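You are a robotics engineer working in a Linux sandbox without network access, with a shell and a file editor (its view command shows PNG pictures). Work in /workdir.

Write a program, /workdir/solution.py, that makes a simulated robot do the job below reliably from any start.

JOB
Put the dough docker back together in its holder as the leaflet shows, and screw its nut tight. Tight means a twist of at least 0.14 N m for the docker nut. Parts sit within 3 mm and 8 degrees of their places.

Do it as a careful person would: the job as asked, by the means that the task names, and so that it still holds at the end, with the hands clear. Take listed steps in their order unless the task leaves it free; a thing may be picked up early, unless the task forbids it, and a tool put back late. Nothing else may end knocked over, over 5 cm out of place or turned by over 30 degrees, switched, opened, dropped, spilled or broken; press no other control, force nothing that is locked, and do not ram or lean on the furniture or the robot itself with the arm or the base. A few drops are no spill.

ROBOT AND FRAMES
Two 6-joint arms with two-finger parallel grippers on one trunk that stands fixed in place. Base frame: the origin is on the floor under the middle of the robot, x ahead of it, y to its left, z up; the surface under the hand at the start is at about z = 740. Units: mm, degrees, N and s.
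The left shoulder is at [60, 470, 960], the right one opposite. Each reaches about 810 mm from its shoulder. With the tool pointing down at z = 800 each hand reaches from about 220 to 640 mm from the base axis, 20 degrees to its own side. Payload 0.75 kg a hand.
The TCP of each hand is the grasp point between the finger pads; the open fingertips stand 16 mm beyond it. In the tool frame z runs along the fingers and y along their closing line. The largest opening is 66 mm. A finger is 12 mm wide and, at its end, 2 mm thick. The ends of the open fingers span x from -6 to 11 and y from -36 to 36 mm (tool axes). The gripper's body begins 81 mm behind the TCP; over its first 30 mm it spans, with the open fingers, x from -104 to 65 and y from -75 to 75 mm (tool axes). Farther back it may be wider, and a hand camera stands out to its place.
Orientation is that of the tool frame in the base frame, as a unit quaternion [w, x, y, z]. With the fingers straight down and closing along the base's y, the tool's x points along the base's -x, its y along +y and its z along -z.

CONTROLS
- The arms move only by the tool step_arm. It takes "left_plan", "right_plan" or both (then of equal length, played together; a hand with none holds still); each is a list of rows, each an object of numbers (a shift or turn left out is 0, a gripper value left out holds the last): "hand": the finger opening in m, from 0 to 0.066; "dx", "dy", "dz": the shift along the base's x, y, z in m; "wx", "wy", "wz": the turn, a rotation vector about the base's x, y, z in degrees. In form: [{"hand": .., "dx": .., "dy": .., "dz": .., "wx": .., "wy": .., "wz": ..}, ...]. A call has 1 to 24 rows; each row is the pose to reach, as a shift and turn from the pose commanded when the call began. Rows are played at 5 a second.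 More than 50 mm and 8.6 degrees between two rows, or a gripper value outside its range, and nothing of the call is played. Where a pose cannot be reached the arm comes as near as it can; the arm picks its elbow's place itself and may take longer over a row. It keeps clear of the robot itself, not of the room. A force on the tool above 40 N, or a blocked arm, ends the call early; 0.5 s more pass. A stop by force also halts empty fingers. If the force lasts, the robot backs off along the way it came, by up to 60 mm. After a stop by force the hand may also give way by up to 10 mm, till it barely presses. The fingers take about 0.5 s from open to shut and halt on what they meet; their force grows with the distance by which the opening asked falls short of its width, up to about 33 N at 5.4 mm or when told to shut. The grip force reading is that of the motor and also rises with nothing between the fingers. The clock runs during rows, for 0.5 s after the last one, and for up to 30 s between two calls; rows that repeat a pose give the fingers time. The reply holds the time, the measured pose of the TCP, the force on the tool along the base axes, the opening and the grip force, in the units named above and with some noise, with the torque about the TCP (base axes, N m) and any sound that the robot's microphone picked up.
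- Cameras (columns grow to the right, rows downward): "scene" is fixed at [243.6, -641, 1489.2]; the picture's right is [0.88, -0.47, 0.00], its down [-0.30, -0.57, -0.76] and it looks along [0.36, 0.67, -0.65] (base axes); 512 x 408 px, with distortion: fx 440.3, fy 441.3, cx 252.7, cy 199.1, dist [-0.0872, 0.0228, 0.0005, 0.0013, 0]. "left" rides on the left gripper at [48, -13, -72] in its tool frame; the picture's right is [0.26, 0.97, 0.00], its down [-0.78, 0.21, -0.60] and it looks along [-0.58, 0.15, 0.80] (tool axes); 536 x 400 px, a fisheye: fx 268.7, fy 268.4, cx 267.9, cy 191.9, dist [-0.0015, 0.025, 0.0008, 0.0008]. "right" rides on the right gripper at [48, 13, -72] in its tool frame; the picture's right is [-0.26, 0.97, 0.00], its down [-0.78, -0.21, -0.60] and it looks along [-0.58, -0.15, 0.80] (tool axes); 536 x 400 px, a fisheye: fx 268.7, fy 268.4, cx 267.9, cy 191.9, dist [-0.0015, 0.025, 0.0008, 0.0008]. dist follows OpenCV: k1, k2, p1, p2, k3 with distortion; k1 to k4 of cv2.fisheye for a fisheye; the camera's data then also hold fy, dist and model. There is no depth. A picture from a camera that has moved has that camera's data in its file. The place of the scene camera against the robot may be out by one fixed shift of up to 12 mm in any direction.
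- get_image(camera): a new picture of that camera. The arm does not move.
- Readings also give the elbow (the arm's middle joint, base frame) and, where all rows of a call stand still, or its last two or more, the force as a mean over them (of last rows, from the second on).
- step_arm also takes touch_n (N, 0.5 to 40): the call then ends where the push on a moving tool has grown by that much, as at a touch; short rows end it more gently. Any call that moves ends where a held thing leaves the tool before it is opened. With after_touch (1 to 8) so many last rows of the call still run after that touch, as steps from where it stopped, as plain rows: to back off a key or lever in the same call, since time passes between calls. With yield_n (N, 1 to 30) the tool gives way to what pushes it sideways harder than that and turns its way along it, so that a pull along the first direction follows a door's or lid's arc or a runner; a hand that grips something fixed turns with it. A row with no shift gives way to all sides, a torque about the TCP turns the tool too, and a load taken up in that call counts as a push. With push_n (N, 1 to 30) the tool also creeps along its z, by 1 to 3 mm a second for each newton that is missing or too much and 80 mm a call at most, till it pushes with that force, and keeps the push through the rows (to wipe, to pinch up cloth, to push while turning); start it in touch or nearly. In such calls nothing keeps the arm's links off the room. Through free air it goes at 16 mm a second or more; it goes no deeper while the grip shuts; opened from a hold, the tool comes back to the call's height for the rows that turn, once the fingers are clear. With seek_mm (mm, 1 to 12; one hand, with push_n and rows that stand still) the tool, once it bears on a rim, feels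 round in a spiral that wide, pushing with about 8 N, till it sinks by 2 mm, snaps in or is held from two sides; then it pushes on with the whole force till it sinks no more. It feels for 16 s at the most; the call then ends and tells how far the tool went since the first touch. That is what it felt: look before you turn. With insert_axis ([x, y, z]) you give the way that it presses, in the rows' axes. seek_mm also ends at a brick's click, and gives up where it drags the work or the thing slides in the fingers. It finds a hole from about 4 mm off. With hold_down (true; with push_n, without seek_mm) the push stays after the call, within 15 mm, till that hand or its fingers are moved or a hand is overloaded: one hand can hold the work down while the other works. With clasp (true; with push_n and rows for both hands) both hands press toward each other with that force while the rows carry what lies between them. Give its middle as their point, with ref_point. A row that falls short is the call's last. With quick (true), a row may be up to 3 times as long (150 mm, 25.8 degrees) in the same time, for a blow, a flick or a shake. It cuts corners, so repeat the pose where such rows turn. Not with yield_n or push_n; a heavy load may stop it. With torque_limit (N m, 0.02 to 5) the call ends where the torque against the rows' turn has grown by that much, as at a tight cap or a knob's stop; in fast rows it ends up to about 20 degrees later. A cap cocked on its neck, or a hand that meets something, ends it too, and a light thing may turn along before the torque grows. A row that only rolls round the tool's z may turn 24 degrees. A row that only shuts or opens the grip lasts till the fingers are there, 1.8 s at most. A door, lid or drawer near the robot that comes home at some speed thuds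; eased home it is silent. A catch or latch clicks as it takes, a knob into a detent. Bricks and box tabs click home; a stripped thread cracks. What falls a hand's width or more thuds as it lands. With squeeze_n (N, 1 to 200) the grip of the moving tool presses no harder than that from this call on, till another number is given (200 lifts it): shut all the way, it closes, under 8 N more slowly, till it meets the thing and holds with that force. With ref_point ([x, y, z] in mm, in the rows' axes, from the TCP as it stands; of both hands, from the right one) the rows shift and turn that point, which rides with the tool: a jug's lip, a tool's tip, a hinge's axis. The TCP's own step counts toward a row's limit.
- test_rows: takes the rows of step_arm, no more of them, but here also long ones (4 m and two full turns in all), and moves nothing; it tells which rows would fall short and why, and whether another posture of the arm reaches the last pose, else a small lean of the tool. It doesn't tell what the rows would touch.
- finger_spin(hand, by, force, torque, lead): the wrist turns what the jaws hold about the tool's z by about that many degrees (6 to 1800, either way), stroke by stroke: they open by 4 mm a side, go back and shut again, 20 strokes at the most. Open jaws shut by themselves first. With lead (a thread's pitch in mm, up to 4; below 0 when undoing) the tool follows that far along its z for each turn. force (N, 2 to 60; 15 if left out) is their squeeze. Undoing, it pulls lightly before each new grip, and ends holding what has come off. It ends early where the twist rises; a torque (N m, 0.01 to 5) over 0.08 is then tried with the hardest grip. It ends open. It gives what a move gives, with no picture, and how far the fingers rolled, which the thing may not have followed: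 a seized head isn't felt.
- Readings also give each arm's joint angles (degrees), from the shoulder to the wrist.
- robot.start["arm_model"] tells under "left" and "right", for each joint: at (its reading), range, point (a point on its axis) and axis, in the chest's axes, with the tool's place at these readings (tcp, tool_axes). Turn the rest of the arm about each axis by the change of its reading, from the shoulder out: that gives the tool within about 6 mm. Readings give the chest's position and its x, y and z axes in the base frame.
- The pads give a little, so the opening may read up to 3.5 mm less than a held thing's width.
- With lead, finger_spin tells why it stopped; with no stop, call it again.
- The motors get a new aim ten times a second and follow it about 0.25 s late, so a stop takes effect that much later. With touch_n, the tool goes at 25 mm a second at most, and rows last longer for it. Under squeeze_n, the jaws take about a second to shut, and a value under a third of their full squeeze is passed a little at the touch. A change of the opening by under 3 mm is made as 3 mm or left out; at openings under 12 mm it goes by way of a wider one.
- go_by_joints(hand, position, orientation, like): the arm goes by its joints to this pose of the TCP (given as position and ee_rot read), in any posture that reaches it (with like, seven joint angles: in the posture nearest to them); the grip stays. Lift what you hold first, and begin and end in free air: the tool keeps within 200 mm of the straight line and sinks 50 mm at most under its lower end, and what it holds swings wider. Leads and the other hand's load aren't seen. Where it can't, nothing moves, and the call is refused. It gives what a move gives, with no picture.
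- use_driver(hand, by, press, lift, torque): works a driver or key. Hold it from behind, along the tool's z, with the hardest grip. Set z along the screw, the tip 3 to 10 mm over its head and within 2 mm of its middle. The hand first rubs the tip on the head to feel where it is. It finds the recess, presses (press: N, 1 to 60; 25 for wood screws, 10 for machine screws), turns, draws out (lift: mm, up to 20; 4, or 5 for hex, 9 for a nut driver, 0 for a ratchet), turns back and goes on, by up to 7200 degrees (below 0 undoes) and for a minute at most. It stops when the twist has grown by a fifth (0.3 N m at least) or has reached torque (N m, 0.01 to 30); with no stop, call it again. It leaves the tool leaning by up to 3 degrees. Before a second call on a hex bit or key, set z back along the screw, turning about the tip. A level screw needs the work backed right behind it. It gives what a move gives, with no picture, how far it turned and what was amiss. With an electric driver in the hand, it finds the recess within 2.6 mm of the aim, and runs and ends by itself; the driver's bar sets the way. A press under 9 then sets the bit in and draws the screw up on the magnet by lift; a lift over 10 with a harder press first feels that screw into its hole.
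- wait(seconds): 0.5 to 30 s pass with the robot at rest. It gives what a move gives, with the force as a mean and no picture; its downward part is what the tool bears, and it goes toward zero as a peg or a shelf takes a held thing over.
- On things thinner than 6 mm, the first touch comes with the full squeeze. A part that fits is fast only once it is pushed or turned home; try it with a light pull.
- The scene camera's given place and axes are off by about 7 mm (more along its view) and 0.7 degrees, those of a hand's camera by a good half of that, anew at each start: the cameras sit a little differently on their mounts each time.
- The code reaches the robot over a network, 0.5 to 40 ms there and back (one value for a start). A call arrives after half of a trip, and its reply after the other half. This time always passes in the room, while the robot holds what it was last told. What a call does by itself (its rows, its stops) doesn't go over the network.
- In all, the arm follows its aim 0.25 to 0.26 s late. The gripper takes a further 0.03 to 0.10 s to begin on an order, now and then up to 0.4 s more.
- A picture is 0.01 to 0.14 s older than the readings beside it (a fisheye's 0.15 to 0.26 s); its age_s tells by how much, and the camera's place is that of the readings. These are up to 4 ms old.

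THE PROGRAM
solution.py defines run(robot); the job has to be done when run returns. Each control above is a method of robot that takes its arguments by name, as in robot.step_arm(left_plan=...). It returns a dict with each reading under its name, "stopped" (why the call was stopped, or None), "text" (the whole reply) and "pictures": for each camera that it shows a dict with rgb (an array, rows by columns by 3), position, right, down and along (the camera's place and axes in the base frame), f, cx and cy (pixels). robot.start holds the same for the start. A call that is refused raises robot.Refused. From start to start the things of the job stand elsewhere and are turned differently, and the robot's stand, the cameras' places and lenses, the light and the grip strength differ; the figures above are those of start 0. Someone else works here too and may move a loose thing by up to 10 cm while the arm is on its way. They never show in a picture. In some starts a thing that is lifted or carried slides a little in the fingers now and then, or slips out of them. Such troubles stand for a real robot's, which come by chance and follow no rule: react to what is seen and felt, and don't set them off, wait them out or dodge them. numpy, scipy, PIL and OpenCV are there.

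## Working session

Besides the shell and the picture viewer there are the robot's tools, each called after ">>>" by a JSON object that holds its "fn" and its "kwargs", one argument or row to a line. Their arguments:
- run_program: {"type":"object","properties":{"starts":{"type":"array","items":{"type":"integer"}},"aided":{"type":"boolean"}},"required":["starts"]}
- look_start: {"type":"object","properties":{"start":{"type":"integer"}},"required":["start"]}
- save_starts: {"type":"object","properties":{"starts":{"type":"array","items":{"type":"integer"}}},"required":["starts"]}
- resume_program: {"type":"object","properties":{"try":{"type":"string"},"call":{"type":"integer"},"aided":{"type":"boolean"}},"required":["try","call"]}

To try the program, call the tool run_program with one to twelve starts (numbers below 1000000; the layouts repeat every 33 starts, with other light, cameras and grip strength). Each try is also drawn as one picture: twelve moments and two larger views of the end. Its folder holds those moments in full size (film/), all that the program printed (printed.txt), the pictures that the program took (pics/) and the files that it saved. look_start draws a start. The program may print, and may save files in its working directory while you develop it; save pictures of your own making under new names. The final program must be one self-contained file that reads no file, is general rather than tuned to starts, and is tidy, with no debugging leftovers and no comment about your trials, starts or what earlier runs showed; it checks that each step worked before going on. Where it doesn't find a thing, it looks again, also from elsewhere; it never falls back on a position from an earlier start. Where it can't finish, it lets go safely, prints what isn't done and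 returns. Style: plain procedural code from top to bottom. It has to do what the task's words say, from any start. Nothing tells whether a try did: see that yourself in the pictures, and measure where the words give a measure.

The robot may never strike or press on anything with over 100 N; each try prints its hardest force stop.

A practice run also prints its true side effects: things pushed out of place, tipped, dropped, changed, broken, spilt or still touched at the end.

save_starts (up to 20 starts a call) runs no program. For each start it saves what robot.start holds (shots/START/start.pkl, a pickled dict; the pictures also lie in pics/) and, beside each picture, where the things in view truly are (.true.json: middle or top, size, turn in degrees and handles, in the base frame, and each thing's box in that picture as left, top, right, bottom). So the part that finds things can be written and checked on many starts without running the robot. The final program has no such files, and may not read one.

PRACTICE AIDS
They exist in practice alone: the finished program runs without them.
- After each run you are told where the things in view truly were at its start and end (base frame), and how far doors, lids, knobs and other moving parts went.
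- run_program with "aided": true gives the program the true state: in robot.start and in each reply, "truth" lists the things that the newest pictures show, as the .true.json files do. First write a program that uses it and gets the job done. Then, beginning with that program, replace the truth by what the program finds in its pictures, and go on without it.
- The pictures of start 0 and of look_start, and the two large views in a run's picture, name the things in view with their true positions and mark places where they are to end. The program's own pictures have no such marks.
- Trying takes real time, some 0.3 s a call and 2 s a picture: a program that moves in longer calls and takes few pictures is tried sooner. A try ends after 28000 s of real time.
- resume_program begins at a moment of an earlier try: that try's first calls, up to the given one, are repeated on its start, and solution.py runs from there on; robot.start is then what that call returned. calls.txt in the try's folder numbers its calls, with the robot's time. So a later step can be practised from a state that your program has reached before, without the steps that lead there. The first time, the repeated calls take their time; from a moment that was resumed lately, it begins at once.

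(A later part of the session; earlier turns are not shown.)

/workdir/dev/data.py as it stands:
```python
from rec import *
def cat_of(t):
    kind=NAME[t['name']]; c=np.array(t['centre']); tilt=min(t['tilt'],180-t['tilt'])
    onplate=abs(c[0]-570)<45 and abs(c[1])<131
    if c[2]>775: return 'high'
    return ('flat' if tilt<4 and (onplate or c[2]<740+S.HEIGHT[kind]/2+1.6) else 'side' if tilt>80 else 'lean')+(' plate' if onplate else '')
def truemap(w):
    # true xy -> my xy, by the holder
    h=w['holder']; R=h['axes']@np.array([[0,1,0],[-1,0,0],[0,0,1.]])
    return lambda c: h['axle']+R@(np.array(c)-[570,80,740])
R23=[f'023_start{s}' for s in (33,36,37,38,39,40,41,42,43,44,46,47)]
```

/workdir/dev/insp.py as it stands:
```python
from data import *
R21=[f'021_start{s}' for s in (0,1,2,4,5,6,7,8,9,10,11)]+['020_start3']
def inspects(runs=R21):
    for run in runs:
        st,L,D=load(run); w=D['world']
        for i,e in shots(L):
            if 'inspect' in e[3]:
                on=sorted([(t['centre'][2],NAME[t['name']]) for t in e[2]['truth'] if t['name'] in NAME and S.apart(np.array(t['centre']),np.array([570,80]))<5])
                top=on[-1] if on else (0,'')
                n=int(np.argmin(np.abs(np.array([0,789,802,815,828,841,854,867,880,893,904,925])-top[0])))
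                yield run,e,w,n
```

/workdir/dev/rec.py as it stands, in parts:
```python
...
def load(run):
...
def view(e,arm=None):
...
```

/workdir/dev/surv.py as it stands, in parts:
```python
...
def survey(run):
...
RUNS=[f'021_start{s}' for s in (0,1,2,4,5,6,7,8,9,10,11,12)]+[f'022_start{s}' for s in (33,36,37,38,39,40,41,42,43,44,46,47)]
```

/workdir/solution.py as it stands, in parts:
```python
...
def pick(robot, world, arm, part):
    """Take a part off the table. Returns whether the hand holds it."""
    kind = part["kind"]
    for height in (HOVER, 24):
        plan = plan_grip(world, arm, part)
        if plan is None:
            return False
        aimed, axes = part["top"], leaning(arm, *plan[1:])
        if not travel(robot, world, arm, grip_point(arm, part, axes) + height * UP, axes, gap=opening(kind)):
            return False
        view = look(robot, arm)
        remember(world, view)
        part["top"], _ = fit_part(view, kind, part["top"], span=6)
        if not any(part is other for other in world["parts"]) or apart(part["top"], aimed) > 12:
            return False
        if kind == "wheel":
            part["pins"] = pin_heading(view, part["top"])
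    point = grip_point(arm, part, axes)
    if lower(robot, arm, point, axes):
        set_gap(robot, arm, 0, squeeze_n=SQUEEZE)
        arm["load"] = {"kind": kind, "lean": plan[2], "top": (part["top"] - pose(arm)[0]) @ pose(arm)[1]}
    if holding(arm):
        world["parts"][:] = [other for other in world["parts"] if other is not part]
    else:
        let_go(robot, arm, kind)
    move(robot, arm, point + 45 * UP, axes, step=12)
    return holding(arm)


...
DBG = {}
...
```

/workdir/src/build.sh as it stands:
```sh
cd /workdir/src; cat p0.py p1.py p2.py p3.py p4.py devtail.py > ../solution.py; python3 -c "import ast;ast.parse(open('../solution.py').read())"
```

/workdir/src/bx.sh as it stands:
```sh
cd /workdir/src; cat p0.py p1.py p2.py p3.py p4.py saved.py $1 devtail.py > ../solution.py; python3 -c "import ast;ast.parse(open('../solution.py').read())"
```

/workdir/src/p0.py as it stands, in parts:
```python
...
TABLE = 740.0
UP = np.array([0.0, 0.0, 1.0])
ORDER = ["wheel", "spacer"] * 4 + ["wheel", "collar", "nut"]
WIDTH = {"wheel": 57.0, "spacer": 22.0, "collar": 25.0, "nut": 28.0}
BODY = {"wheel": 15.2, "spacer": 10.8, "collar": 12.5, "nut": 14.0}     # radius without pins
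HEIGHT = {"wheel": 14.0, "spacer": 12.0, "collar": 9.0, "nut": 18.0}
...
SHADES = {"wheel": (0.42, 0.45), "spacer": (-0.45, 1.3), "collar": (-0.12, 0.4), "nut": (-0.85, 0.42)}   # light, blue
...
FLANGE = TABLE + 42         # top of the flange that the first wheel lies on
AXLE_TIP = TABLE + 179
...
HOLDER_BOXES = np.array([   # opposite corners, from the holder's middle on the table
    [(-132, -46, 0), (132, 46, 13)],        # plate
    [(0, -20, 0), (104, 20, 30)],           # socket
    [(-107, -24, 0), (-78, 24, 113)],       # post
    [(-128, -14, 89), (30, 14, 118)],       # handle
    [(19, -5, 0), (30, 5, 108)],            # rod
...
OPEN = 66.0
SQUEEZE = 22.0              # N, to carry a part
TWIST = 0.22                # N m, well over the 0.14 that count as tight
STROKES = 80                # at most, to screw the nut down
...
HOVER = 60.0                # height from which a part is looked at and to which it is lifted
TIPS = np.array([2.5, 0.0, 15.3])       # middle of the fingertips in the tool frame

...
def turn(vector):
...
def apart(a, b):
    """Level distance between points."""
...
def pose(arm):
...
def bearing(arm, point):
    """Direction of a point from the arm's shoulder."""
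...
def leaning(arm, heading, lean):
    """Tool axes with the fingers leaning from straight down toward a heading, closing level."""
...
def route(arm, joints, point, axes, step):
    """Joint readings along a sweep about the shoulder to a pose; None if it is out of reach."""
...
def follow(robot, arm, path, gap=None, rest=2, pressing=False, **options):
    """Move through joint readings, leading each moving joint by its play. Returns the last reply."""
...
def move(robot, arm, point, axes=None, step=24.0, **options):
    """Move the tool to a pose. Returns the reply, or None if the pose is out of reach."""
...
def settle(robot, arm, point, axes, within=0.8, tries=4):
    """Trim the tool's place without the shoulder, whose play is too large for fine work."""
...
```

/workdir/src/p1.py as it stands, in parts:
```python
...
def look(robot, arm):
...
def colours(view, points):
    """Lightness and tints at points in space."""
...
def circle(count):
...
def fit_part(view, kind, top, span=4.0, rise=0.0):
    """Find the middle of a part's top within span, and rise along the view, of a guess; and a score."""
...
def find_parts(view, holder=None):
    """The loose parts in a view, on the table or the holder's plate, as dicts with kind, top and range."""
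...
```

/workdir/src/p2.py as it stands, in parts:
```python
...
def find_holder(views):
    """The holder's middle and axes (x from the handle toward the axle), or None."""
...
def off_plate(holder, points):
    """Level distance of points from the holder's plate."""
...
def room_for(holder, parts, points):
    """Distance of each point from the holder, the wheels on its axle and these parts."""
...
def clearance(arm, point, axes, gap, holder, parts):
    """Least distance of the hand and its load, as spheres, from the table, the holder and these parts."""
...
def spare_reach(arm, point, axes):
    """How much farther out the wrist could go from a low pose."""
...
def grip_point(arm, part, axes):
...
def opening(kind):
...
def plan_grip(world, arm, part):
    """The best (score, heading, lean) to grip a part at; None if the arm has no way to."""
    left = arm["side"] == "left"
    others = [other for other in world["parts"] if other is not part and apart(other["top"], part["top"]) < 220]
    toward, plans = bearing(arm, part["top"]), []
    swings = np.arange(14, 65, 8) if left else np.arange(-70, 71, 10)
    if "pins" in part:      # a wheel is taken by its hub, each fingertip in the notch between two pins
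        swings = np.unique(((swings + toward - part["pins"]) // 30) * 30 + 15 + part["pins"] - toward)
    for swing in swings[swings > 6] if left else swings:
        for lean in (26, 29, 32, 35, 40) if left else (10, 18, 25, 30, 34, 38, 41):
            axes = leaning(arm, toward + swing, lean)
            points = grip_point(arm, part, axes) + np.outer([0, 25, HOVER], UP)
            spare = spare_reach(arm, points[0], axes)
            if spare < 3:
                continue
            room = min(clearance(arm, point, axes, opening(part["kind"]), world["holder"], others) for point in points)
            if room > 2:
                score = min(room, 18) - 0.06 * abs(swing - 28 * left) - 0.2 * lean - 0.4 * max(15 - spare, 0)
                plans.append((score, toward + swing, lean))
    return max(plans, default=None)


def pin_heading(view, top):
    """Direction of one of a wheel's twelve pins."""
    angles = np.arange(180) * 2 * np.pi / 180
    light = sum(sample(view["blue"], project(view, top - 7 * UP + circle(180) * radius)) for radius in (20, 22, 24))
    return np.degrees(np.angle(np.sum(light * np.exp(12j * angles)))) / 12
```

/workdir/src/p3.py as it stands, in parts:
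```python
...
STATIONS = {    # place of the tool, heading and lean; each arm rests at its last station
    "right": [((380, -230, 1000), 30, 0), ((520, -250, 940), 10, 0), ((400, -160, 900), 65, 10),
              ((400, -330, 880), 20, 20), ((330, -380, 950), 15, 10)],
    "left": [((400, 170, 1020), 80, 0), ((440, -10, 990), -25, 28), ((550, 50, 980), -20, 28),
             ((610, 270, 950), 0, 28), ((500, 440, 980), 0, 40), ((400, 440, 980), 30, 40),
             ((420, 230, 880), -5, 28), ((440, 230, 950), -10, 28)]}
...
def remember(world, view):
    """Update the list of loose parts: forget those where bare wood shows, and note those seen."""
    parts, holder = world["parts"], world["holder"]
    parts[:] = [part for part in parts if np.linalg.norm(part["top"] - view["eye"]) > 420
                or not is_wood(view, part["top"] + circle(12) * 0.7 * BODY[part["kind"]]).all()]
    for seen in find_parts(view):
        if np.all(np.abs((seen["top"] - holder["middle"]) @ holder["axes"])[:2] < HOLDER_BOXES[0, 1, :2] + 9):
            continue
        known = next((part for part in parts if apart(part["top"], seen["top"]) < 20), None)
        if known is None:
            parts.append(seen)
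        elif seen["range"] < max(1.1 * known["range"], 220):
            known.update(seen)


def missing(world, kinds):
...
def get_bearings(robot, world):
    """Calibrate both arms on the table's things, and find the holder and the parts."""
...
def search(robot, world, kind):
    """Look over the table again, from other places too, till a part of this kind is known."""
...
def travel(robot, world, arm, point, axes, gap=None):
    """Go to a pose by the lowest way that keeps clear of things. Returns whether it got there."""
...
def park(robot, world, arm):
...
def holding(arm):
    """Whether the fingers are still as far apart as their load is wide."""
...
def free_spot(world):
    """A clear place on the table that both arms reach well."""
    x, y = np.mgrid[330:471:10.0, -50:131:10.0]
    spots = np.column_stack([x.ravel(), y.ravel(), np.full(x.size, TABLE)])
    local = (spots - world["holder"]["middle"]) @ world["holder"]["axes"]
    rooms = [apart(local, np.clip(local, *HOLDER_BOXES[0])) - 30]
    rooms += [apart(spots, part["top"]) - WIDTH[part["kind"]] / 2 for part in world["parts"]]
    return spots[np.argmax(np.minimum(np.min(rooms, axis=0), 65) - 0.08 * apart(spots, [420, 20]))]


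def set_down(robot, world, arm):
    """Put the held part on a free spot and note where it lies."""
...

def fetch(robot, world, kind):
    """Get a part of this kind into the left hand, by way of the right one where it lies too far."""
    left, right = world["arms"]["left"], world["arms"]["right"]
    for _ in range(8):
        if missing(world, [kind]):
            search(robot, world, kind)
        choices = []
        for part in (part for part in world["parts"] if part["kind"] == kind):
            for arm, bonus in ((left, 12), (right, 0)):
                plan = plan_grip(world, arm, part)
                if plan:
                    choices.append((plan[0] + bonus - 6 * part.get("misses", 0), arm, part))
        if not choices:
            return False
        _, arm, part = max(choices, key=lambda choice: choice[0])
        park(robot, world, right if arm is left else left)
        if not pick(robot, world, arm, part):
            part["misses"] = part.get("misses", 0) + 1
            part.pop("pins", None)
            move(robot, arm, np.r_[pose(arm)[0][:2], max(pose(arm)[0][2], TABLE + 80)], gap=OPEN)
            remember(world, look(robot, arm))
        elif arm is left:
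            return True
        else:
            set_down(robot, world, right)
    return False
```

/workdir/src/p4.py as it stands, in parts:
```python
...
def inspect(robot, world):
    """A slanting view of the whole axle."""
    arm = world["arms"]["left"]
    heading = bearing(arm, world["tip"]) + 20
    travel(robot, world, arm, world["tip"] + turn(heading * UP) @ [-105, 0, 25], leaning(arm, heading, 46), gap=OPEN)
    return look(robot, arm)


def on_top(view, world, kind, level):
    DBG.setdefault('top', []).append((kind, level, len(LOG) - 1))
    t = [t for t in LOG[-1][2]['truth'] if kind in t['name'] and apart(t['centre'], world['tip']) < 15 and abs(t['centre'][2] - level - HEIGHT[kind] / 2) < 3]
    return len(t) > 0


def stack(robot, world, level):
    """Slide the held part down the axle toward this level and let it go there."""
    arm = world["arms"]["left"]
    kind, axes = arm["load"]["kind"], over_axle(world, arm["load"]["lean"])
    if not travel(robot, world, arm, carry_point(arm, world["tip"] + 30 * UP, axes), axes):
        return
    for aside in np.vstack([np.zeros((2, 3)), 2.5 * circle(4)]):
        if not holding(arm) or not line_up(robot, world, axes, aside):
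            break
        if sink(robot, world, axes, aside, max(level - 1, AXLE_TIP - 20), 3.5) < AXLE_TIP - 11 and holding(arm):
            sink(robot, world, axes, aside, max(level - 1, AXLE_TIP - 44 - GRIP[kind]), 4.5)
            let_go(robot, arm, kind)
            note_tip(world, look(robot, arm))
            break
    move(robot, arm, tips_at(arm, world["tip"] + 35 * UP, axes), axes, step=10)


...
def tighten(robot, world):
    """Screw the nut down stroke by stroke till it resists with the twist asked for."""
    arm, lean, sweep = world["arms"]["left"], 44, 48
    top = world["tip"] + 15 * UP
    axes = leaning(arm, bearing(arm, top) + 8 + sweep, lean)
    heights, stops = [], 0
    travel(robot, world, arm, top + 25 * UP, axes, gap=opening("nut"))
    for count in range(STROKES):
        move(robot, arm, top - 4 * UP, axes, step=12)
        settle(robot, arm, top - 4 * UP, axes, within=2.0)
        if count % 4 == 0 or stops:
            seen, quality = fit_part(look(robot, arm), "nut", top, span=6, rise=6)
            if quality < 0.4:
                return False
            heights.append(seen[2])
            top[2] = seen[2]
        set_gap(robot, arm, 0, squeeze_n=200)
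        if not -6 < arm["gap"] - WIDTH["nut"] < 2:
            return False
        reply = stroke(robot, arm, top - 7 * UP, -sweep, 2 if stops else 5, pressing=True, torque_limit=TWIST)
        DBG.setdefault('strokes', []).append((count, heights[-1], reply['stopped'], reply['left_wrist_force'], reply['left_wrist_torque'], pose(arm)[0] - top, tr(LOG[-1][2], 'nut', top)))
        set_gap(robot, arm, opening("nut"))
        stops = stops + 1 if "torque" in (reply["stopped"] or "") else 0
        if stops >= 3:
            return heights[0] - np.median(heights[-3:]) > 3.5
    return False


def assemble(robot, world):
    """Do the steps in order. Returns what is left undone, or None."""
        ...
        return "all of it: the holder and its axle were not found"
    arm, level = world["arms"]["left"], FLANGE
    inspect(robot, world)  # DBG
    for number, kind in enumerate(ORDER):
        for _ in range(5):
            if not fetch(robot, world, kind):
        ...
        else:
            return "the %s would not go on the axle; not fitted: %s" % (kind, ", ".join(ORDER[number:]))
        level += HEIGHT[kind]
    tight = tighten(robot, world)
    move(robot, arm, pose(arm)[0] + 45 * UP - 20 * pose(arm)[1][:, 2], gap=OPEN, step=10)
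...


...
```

```bash
cd /workdir && python3 - <<'E'
import re
s=open('src/p2.py').read()
s=s.replace('''            points = grip_point(arm, part, axes) + np.outer([0, 25, HOVER], UP)
''','''            points = grip_point(arm, part, axes) + np.outer([4 * on_plate, 25, HOVER], UP)
''')
s=s.replace('''    left = arm["side"] == "left"
    others =''','''    left, on_plate = arm["side"] == "left", part["top"][2] - HEIGHT[part["kind"]] > TABLE + 6
    others =''')
s=s.replace('''def pin_heading(''','''def corner_at(spot, axes):
    """Where the tool must be for the lowest corner of the shut fingertips to be at a spot."""
    corners = (TIPS + [(x, y, 0) for x in (-5, 5) for y in (-2, 2)]) @ axes.T
    return spot - corners[corners[:, 2].argmin()]


def plan_drag(world, arm, part):
    """The best (axes, way) for a fingertip to draw a part out to where it can be gripped, or None."""
    holder, others = world["holder"], [other for other in world["parts"] if other is not part]
    kind, top, ways, poses = part["kind"], part["top"], [], []
    for way in circle(12):
        rooms = room_for(holder, others, top + np.outer(np.linspace(0, DRAG, 6), way))
        moved = {"kind": kind, "top": np.r_[(top + DRAG * way)[:2], TABLE + HEIGHT[kind]]}
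        if rooms.min() > min(rooms[0] - 1, WIDTH[kind] / 2 + 3) and off_plate(holder, moved["top"]) > WIDTH[kind] / 2 + 5:
            plan = plan_grip(dict(world, parts=others), arm, moved)
            ways += [(plan[0], way)] if plan else []
    if not ways:
        return None
    way = max(ways, key=lambda choice: choice[0])[1]
    for swing, lean, roll in np.mgrid[-40:61:10, 30:56:5, -150:151:20].reshape(3, -1).T:
        axes = leaning(arm, bearing(arm, top) + swing, lean) @ turn(roll * UP)
        points = corner_at(top, axes) + np.array([30 * UP, 0 * UP, DRAG * way])
        spare = min(spare_reach(arm, point - 7 * UP, axes) for point in points)
        if spare > 5:
            room = min(clearance(arm, point, axes, gap, holder, others) for point, gap in zip(points, (opening(kind), 0, 0)))
            poses += [(min(room, 16) + 0.3 * min(spare, 20) + 4 * axes[2, 0] - 0.1 * lean, axes)] if room > 3 else []
    for _, axes in sorted(poses, key=lambda choice: -choice[0])[:40]:
        joints = route(arm, arm["joints"], corner_at(top + 30 * UP, axes), axes, 40)
        if joints and route(arm, joints[-1], corner_at(top + DRAG * way - 7 * UP, axes), axes, 20):
            return axes, way
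    return None


def pin_heading(''')
open('src/p2.py','w').write(s)

s=open('src/p0.py').read()
s=s.replace('''TIPS = np''','''DRAG = 55.0                 # how far a part is drawn out of a cramped place
TIPS = np''')
open('src/p0.py','w').write(s)

s=open('src/p3.py').read()
s=s.replace('''    for seen in find_parts(view):
        if np.all(np.abs((seen["top"] - holder["middle"]) @ holder["axes"])[:2] < HOLDER_BOXES[0, 1, :2] + 9):
            continue
''','''    for seen in find_parts(view, holder):
''')
s=s.replace('''    local = (spots - world["holder"]["middle"]) @ world["holder"]["axes"]
    rooms = [apart(local, np.clip(local, *HOLDER_BOXES[0])) - 30]
''','''    rooms = [off_plate(world["holder"], spots) - 30]
''')
a=s.index('def fetch(')
s=s[:a]+'''def drag(robot, world, arm, part):
    """Press a fingertip on a part that lies too cramped for a grip, and draw it out."""
    plan, kind = plan_drag(world, arm, part), part["kind"]
    if plan is None:
        return
    axes, way = plan
    if travel(robot, world, arm, corner_at(part["top"] + 30 * UP, axes), axes, gap=opening(kind)):
        part["top"], _ = fit_part(look(robot, arm), kind, part["top"], span=9)
        point = corner_at(part["top"] - 3 * way, axes)
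        move(robot, arm, point + 10 * UP, axes, step=5, gap=0, squeeze_n=SQUEEZE)
        settle(robot, arm, point + 10 * UP, axes, within=1.5)
        down = route(arm, arm["joints"], point - 7 * UP, axes, 3)
        along = down and route(arm, down[-1], point - 7 * UP + DRAG * way, axes, 5)
        if along:
            follow(robot, arm, down + along)
            part.update(top=np.r_[(part["top"] + DRAG * way)[:2], TABLE + HEIGHT[kind]], range=np.inf)
        move(robot, arm, pose(arm)[0] + 20 * UP, step=8)


def fetch(robot, world, kind):
    """Get a part of this kind into the left hand, by way of the right one where it lies too far."""
    left, right = world["arms"]["left"], world["arms"]["right"]
    for _ in range(10):
        if missing(world, [kind]):
            search(robot, world, kind)
        choices = []
        for part in (part for part in world["parts"] if part["kind"] == kind):
            for arm, bonus in ((left, 12), (right, 0)):
                plan, misses = plan_grip(world, arm, part), part.setdefault("misses", [])
                if plan:
                    choices.append((plan[0] + bonus - 8 * misses.count((arm["side"], pick)), arm, part, pick))
                if spare_reach(arm, part["top"], leaning(arm, bearing(arm, part["top"]), 50)) > 5:
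                    choices.append((-8 - 8 * misses.count((arm["side"], drag)), arm, part, drag))
        if not choices:
            return False
        _, arm, part, action = max(choices, key=lambda choice: choice[0])
        park(robot, world, right if arm is left else left)
        action(robot, world, arm, part)
        if not holding(arm):
            part["misses"].append((arm["side"], action))
            part.pop("pins", None)
            move(robot, arm, np.r_[pose(arm)[0][:2], max(pose(arm)[0][2], TABLE + 80)], gap=OPEN)
            remember(world, look(robot, arm))
        elif arm is left:
            return True
        else:
            set_down(robot, world, right)
    return False


'''
open('src/p3.py','w').write(s)
E
sh src/build.sh
cat > dev/an39.py <<'E'
from surv import *
import time
from multiprocessing import Pool
def one(run):
    arms,views=survey(run); h=S.find_holder(views); w={'parts':[],'holder':h,'arms':arms}; out=[]
    for v in views: S.remember(w,v)
    for side,a in arms.items():
        p,hd,ln=S.STATIONS[side][-1]; a['joints']=S.route(a,a['joints'],np.array(p,float),S.leaning(a,hd,ln),30)[-1]
    for p in w['parts']:
        pl=[S.plan_grip(w,a,p) for a in arms.values()]
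        best=max([x[0]+b for x,b in zip(pl,(12,0)) if x],default=-99)
        if best<0:
            t=time.time(); d=S.plan_drag(w,arms['right'],p)
            out.append('%s %s %s best %.1f drag %s %.1fs'%(run,p['kind'],p['top'],best,d and (d[0][:,2].round(2).tolist(),d[0][:,0].round(2).tolist(),d[1]),time.time()-t))
    return '\n'.join(out)+(' MISSING %s %s'%(run,S.missing(w,S.ORDER)) if len(w['parts'])!=11 else '')
with Pool(2) as p: print('\n'.join(x for x in p.map(one,RUNS) if x))
E
python3 dev/an39.py
```

```text
multiprocessing.pool.RemoteTraceback: 
"""
Traceback (most recent call last):
  File "/workdir/dev/an39.py", line 8, in one
    p,hd,ln=S.STATIONS[side][-1]; a['joints']=S.route(a,a['joints'],np.array(p,float),S.leaning(a,hd,ln),30)[-1]
                                              ~~~~~~~~~~~~~~~~~~~~~~~~~~~~~~~~~~~~~~~~~~~~~~~~~~~~~~~~~~~~~~^^^^
TypeError: 'NoneType' object is not subscriptable
"""

The above exception was the direct cause of the following exception:

Traceback (most recent call last):
  File "/workdir/dev/an39.py", line 16, in <module>
    with Pool(2) as p: print('\n'.join(x for x in p.map(one,RUNS) if x))
                                                  ~~~~~^^^^^^^^^^
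TypeError: 'NoneType' object is not subscriptable
```

```bash
cd /workdir && python3 - <<'E'
s=open('dev/an39.py').read()
s=s.replace("p,hd,ln=S.STATIONS[side][-1]; a['joints']=S.route(a,a['joints'],np.array(p,float),S.leaning(a,hd,ln),30)[-1]","a['joints']=[v for v in views if v['side']==side][-1]['joints']")
open('dev/an39.py','w').write(s)
E
python3 dev/an39.py; python3 -c "
import pickle;s=pickle.load(open('shots/0/start.pkl','rb'));print(s['arm_model']['right']['range'],s['arm_model']['left']['range'])"
```

```text
021_start1 collar [ 665.6 -148.5  749. ] best -0.4 drag ([0.51, 0.4, -0.77], [0.22, 0.8, 0.56], array([-0., -1.,  0.])) 0.7s
021_start1 spacer [ 678.9 -104.8  752. ] best -99.0 drag None 0.1s
021_start2 collar [ 684.7 -121.3  749. ] best -99.0 drag ([0.59, 0.48, -0.64], [-0.16, 0.85, 0.49], array([-0.5, -0.9,  0. ])) 0.3s
021_start8 collar [ 645.  -140.6  749. ] best -99.0 drag ([0.33, 0.55, -0.77], [-0.09, 0.83, 0.56], array([-0., -1.,  0.])) 0.8s
021_start12 collar [ 647.7 -128.1  749. ] best -99.0 drag ([0.38, 0.66, -0.64], [-0.16, 0.73, 0.66], array([ 0.5, -0.9,  0. ])) 0.7s
022_start41 collar [ 641.2 -139.2  749. ] best -99.0 drag ([0.32, 0.55, -0.77], [-0.1, 0.83, 0.56], array([-0., -1.,  0.])) 0.8s
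[[-175.0, 175.0], [-104.0, 70.0], [0.0, 0.0], [2.0, 178.0], [-175.0, 175.0], [-105.0, 126.0], [-175.0, 175.0]] [[-175.0, 175.0], [-104.0, 70.0], [0.0, 0.0], [2.0, 178.0], [-175.0, 175.0], [-105.0, 126.0], [-175.0, 175.0]]
```

```bash
cd /workdir && python3 - <<'E'
s=open('src/p3.py').read()
a=s.index('def fetch(')
s=s[:a]+'''def best_action(world, parts):
    """The most promising (action, arm, part) to get at one of these parts, or None."""
    choices = []
    for action, planner in ((pick, plan_grip), (drag, plan_drag)):
        for part in parts:
            for side, arm in world["arms"].items():
                plan, tries = planner(world, arm, part), part.setdefault("tries", []).count((action, side))
                if plan:
                    score = plan[0] + 12 * (side == "left") if action is pick else -3
                    choices.append((score - 8 * tries, action, arm, part))
        if any(choice[0] > -3 for choice in choices):
            break
    return max(choices, key=lambda choice: choice[0])[1:] if choices else None


def fetch(robot, world, kind):
    """Get a part of this kind into the left hand, by way of the right one where it lies too far."""
    left, right = world["arms"]["left"], world["arms"]["right"]
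    for _ in range(12):
        if missing(world, [kind]):
            search(robot, world, kind)
        wanted = [part for part in world["parts"] if part["kind"] == kind]
        in_the_way = [part for part in world["parts"] if any(apart(part["top"], other["top"]) < 90 for other in wanted)]
        choice = best_action(world, wanted) or best_action(world, in_the_way)
        if choice is None:
            return False
        action, arm, part = choice
        park(robot, world, right if arm is left else left)
        action(robot, world, arm, part)
        if not holding(arm):
            part["tries"].append((action, arm["side"]))
            part.pop("pins", None)
            move(robot, arm, np.r_[pose(arm)[0][:2], max(pose(arm)[0][2], TABLE + 80)], gap=OPEN)
            remember(world, look(robot, arm))
        elif arm is left and part["kind"] == kind:
            return True
        else:
            set_down(robot, world, arm)
    return False


'''
s=s.replace('''    plan, kind = plan_drag(world, arm, part), part["kind"]
    if plan is None:
        return
    axes, way = plan
''','''    kind, (axes, way) = part["kind"], plan_drag(world, arm, part)
''')
open('src/p3.py','w').write(s)

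s=open('src/p4.py').read()
a=s.index('def on_top('); b=s.index('def stack(')
s=s[:a]+'''def on_top(view, world, kind, level):
    """Whether this kind of part shows on the axle just over a level."""
    share = (level - FLANGE) / (AXLE_TIP - FLANGE)
    foot = np.r_[((1 - share) * world["holder"]["axle"] + share * world["tip"])[:2], level]
    ring = circle(24)[circle(24) @ (view["eye"] - foot) > 0] * 0.75 * BODY[kind]
    points = np.vstack([foot + ring + height * HEIGHT[kind] * UP for height in (1.0, 0.6)])
    shade = np.median(colours(view, points)[:, :2], axis=0)
    return min(SHADES, key=lambda other: np.linalg.norm(shade - SHADES[other])) == kind


'''+s[b:]
s=s.replace('[-105, 0, 25]','[-105, 0, 38]')
open('src/p4.py','w').write(s)
E
sh src/build.sh
cat > dev/an40.py <<'E'
from insp import *
import collections
C=collections.Counter()
lev=np.r_[782,782+np.cumsum([S.HEIGHT[k] for k in S.ORDER])]; lev[10]=916
for run,e,w,n in inspects():
    v=view(e)
    if 0<n: 
        r=S.on_top(v,w,S.ORDER[n-1],lev[n-1]); C['pos',S.ORDER[n-1],r]+=1
        if not r: print(run,n)
    if n<11:
        r=S.on_top(v,w,S.ORDER[n],lev[n]); C['neg',S.ORDER[n],r]+=1
        if r: print('neg',run,n)
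print(C)
E
python3 dev/an40.py
```

```text
Counter({('pos', 'wheel', True): 61, ('neg', 'wheel', False): 60, ('pos', 'spacer', True): 49, ('neg', 'spacer', False): 48, ('neg', 'collar', False): 13, ('pos', 'collar', True): 10, ('neg', 'nut', False): 10, ('pos', 'nut', True): 8})
```

```bash
cd /workdir && python3 - <<'E'
import sys; sys.path.insert(0,'dev')
from rec import *
st,L,D=load('020_start3')
for s in D['strokes']:
    if s[0]<3 or s[0]>34 or s[0]%8==0: print(s[0],'%.1f'%s[1],(s[2] or '')[:60],s[3],s[4],s[5],s[6])
print(open('runs/020_start3/printed.txt').read()[-600:])
E
tail -3 runs/020_start3/calls.txt
```

```text
0 932.0  [2.0, -2.0, 4.1] [0.14, 0.09, 0.04] [ 0.4 -0.3 -2.4] ([571.0, 80.0, 925.0], 0, -120.0)
1 932.0  [0.4, -0.9, 3.3] [0.06, 0.01, 0.01] [ 1.2 -1.2 -2.3] ([570.0, 80.0, 925.0], 0, -171.0)
2 932.0  [1.9, -0.6, 5.5] [0.15, -0.03, 0.04] [ 2.3 -1.2 -2.7] ([571.0, 80.0, 925.0], 0, 142.0)
8 930.3  [2.2, -2.7, 1.9] [0.15, -0.04, 0.02] [ 1.3 -1.1 -3.4] ([570.0, 80.0, 924.0], 0, -149.0)
16 929.3  [2.2, -1.1, 1.6] [0.18, -0.07, 0.05] [ 2.2 -1.2 -2.5] ([572.0, 80.0, 923.0], 1, -171.0)
24 928.9  [-0.6, -0.2, 0.5] [-0.05, -0.03, -0.04] [ 2.6 -1.3 -4. ] ([571.0, 80.0, 922.0], 0, 169.0)
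32 927.5  [1.5, -1.9, 3.9] [0.14, -0.09, 0.05] [ 1.  -0.5 -1.2] ([570.0, 81.0, 921.0], 0, 142.0)
35 927.5  [0.1, 0.2, 1.1] [0.05, -0.16, -0.03] [ 1.8 -1.2 -6.9] ([570.0, 81.0, 920.0], 0, -3.0)
36 927.1  [2.3, -1.0, 2.4] [0.24, 0.04, 0.03] [ 2.  -1.1 -1.6] ([571.0, 80.0, 920.0], 0, -51.0)
37 927.1  [2.0, -1.6, 1.8] [0.16, -0.04, 0.05] [ 0.2 -0.3 -5.5] ([569.0, 81.0, 920.0], 0, -96.0)
38 927.1  [2.5, -3.3, 1.8] [0.14, 0.09, 0.03] [ 0.7 -0.3 -4.9] ([570.0, 81.0, 920.0], 0, -145.0)
39 927.1  [0.0, -0.4, 4.0] [0.15, -0.03, 0.03] [ 2.4 -0.9 -2.7] ([571.0, 80.0, 920.0], 0, 169.0)
40 926.4  [0.7, -1.0, 2.8] [0.09, -0.04, -0.06] [ 1.9 -1.  -3.4] ([570.0, 81.0, 920.0], 0, 121.0)
41 926.4  [1.8, -2.8, -0.9] [0.15, 0.03, 0.04] [-1.  -0.2 -8.2] ([568.0, 81.0, 920.0], 1, 75.0)
42 926.4  [1.5, -1.3, 1.7] [0.14, 0.15, -0.01] [ 1.6 -0.3 -5.6] ([571.0, 81.0, 920.0], 0, 27.0)
43 926.4  [0.5, 0.1, 2.1] [-0.01, -0.19, -0.07] [ 1.2 -0.6 -2.2] ([570.0, 81.0, 919.0], 0, -22.0)
44 925.8 stopped in row 10 (left hand): the torque grew by the amount [1.3, 0.2, -0.5] [-0.19, 0.01, -0.19] [ 1.4 -1.8 -4.1] ([567.0, 81.0, 919.0], 1, -47.0)
45 925.4  [5.3, -5.0, 0.1] [-0.08, 0.24, 0.18] [ 1.4 -2.7 -4.7] ([567.0, 81.0, 919.0], 1, -51.0)
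46 925.4 stopped in row 8 (left hand): the torque grew by the amount  [2.8, -0.1, -0.5] [-0.11, -0.06, -0.19] [ 2.3 -1.9 -4.5] ([567.0, 80.0, 919.0], 1, -51.0)
47 926.1 stopped in row 7 (left hand): the torque grew by the amount  [-2.8, 4.9, -0.6] [-0.01, -0.17, -0.13] [ 0.3 -0.  -7.7] ([569.0, 80.0, 919.0], 0, -52.0)
48 926.1 stopped in row 18 (left hand): the torque grew by the amount [3.5, -2.9, -0.8] [0.05, -0.06, 0.09] [ 3.8 -1.9 -4.2] ([567.0, 80.0, 919.0], 1, -51.0)
The docker is assembled and its nut is tight.

569 1000.7 s step_arm
570 1003.0 s step_arm
571 1005.8 s step_arm
```

```bash
cd /workdir && python3 - <<'E'
s=open('src/p4.py').read()
s=s.replace('''    heights, stops = [], 0
''','''    heights, stops = [], []
''')
s=s.replace('''        if count % 4 == 0 or stops:
''','''        near_end = any(stops[-3:])
        if count % 4 == 0 or near_end:
''')
s=s.replace('''-sweep, 2 if stops else 5, pressing=True, torque_limit=TWIST)''','''-sweep, 2 if near_end else 5, pressing=True,
                       torque_limit=TWISTS[count > 0.75 * STROKES])''')
s=s.replace('''        stops = stops + 1 if "torque" in (reply["stopped"] or "") else 0
        if stops >= 3:
''','''        stops.append("torque" in (reply["stopped"] or ""))
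        if sum(stops[-4:]) >= 3:
''')
s=s.replace('''    arm, level = world["arms"]["left"], FLANGE
    inspect(robot, world)  # DBG
''','''    arm, level = world["arms"]["left"], FLANGE
''')
s=s.replace('''        level += HEIGHT[kind]
''','''        world["holder"]["level"] = level = level + HEIGHT[kind]
''')
s=s.replace('''    return look(robot, arm)


def on_top''','''    view = look(robot, arm)
    remember(world, view)
    return view


def on_top''')
open('src/p4.py','w').write(s)
s=open('src/p0.py').read()
s=s.replace('''TWIST = 0.22                # N m, well over the 0.14 that count as tight''','''TWISTS = (0.22, 0.18)       # N m, both over the 0.14 that count as tight; the second if the grip slips first''')
open('src/p0.py','w').write(s)
E
sh src/build.sh; grep -n "TWIST" solution.py; sed -n '/^def assemble/,/^def run/p' solution.py
```

```text
37:TWISTS = (0.22, 0.18)       # N m, both over the 0.14 that count as tight; the second if the grip slips first
1026:                       torque_limit=TWISTS[count > 0.75 * STROKES])
def assemble(robot, world):
    """Do the steps in order. Returns what is left undone, or None."""
    if not get_bearings(robot, world) or not find_axle(robot, world):
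        return "all of it: the holder and its axle were not found"
    arm, level = world["arms"]["left"], FLANGE
    for number, kind in enumerate(ORDER):
        for _ in range(5):
            if not fetch(robot, world, kind):
                return "no %s could be picked up; not fitted: %s" % (kind, ", ".join(ORDER[number:]))
            if kind == "nut":
                level = AXLE_TIP - 3
                start_nut(robot, world)
            else:
                stack(robot, world, level)
            if holding(arm):
                set_down(robot, world, arm)
            elif on_top(inspect(robot, world), world, kind, level):
                break
        else:
            return "the %s would not go on the axle; not fitted: %s" % (kind, ", ".join(ORDER[number:]))
        world["holder"]["level"] = level = level + HEIGHT[kind]
    tight = tighten(robot, world)
    move(robot, arm, pose(arm)[0] + 45 * UP - 20 * pose(arm)[1][:, 2], gap=OPEN, step=10)
    return None if tight else "the nut is not tight"


def run(robot):
```

```bash
cd /workdir && python3 - <<'E'
s=open('src/p4.py').read()
s=s.replace('''                stack(robot, world, level)
            if holding(arm):
''','''                stack(robot, world, level)
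            world["holder"]["level"] = level + HEIGHT[kind]
            if holding(arm):
''')
s=s.replace('''        world["holder"]["level"] = level = level + HEIGHT[kind]
''','''        level += HEIGHT[kind]
''')
open('src/p4.py','w').write(s)
E
cat > src/xhard.py <<'E'
# dev: only the hard parts
def assemble(robot, world):
    if not get_bearings(robot, world): return 'x'
    arm = world['arms']['left']
    for kind in ['collar', 'spacer']:
        hard = [p for p in world['parts'] if p['kind'] == kind and p['top'][0] > 625 and -175 < p['top'][1] < 0]
        if kind == 'collar' and any(p['kind'] == 'spacer' and p['top'][0] > 625 and -175 < p['top'][1] < 0 for p in world['parts']): continue
        if not hard: continue
        for p in world['parts']:
            if p['kind'] == kind and not any(p is h for h in hard): p['tries'] = [(a, s) for a in (pick, drag) for s in ('left', 'right')] * 9
        ba = best_action
        def best(world, parts):
            return ba(world, [p for p in parts if len(p.get('tries', [])) < 30])
        globals()['best_action'] = best
        print(kind, hard, fetch(robot, world, kind))
        if holding(arm): set_down(robot, world, arm)
E
sh src/bx.sh xhard.py
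```

```text
(no output)
```

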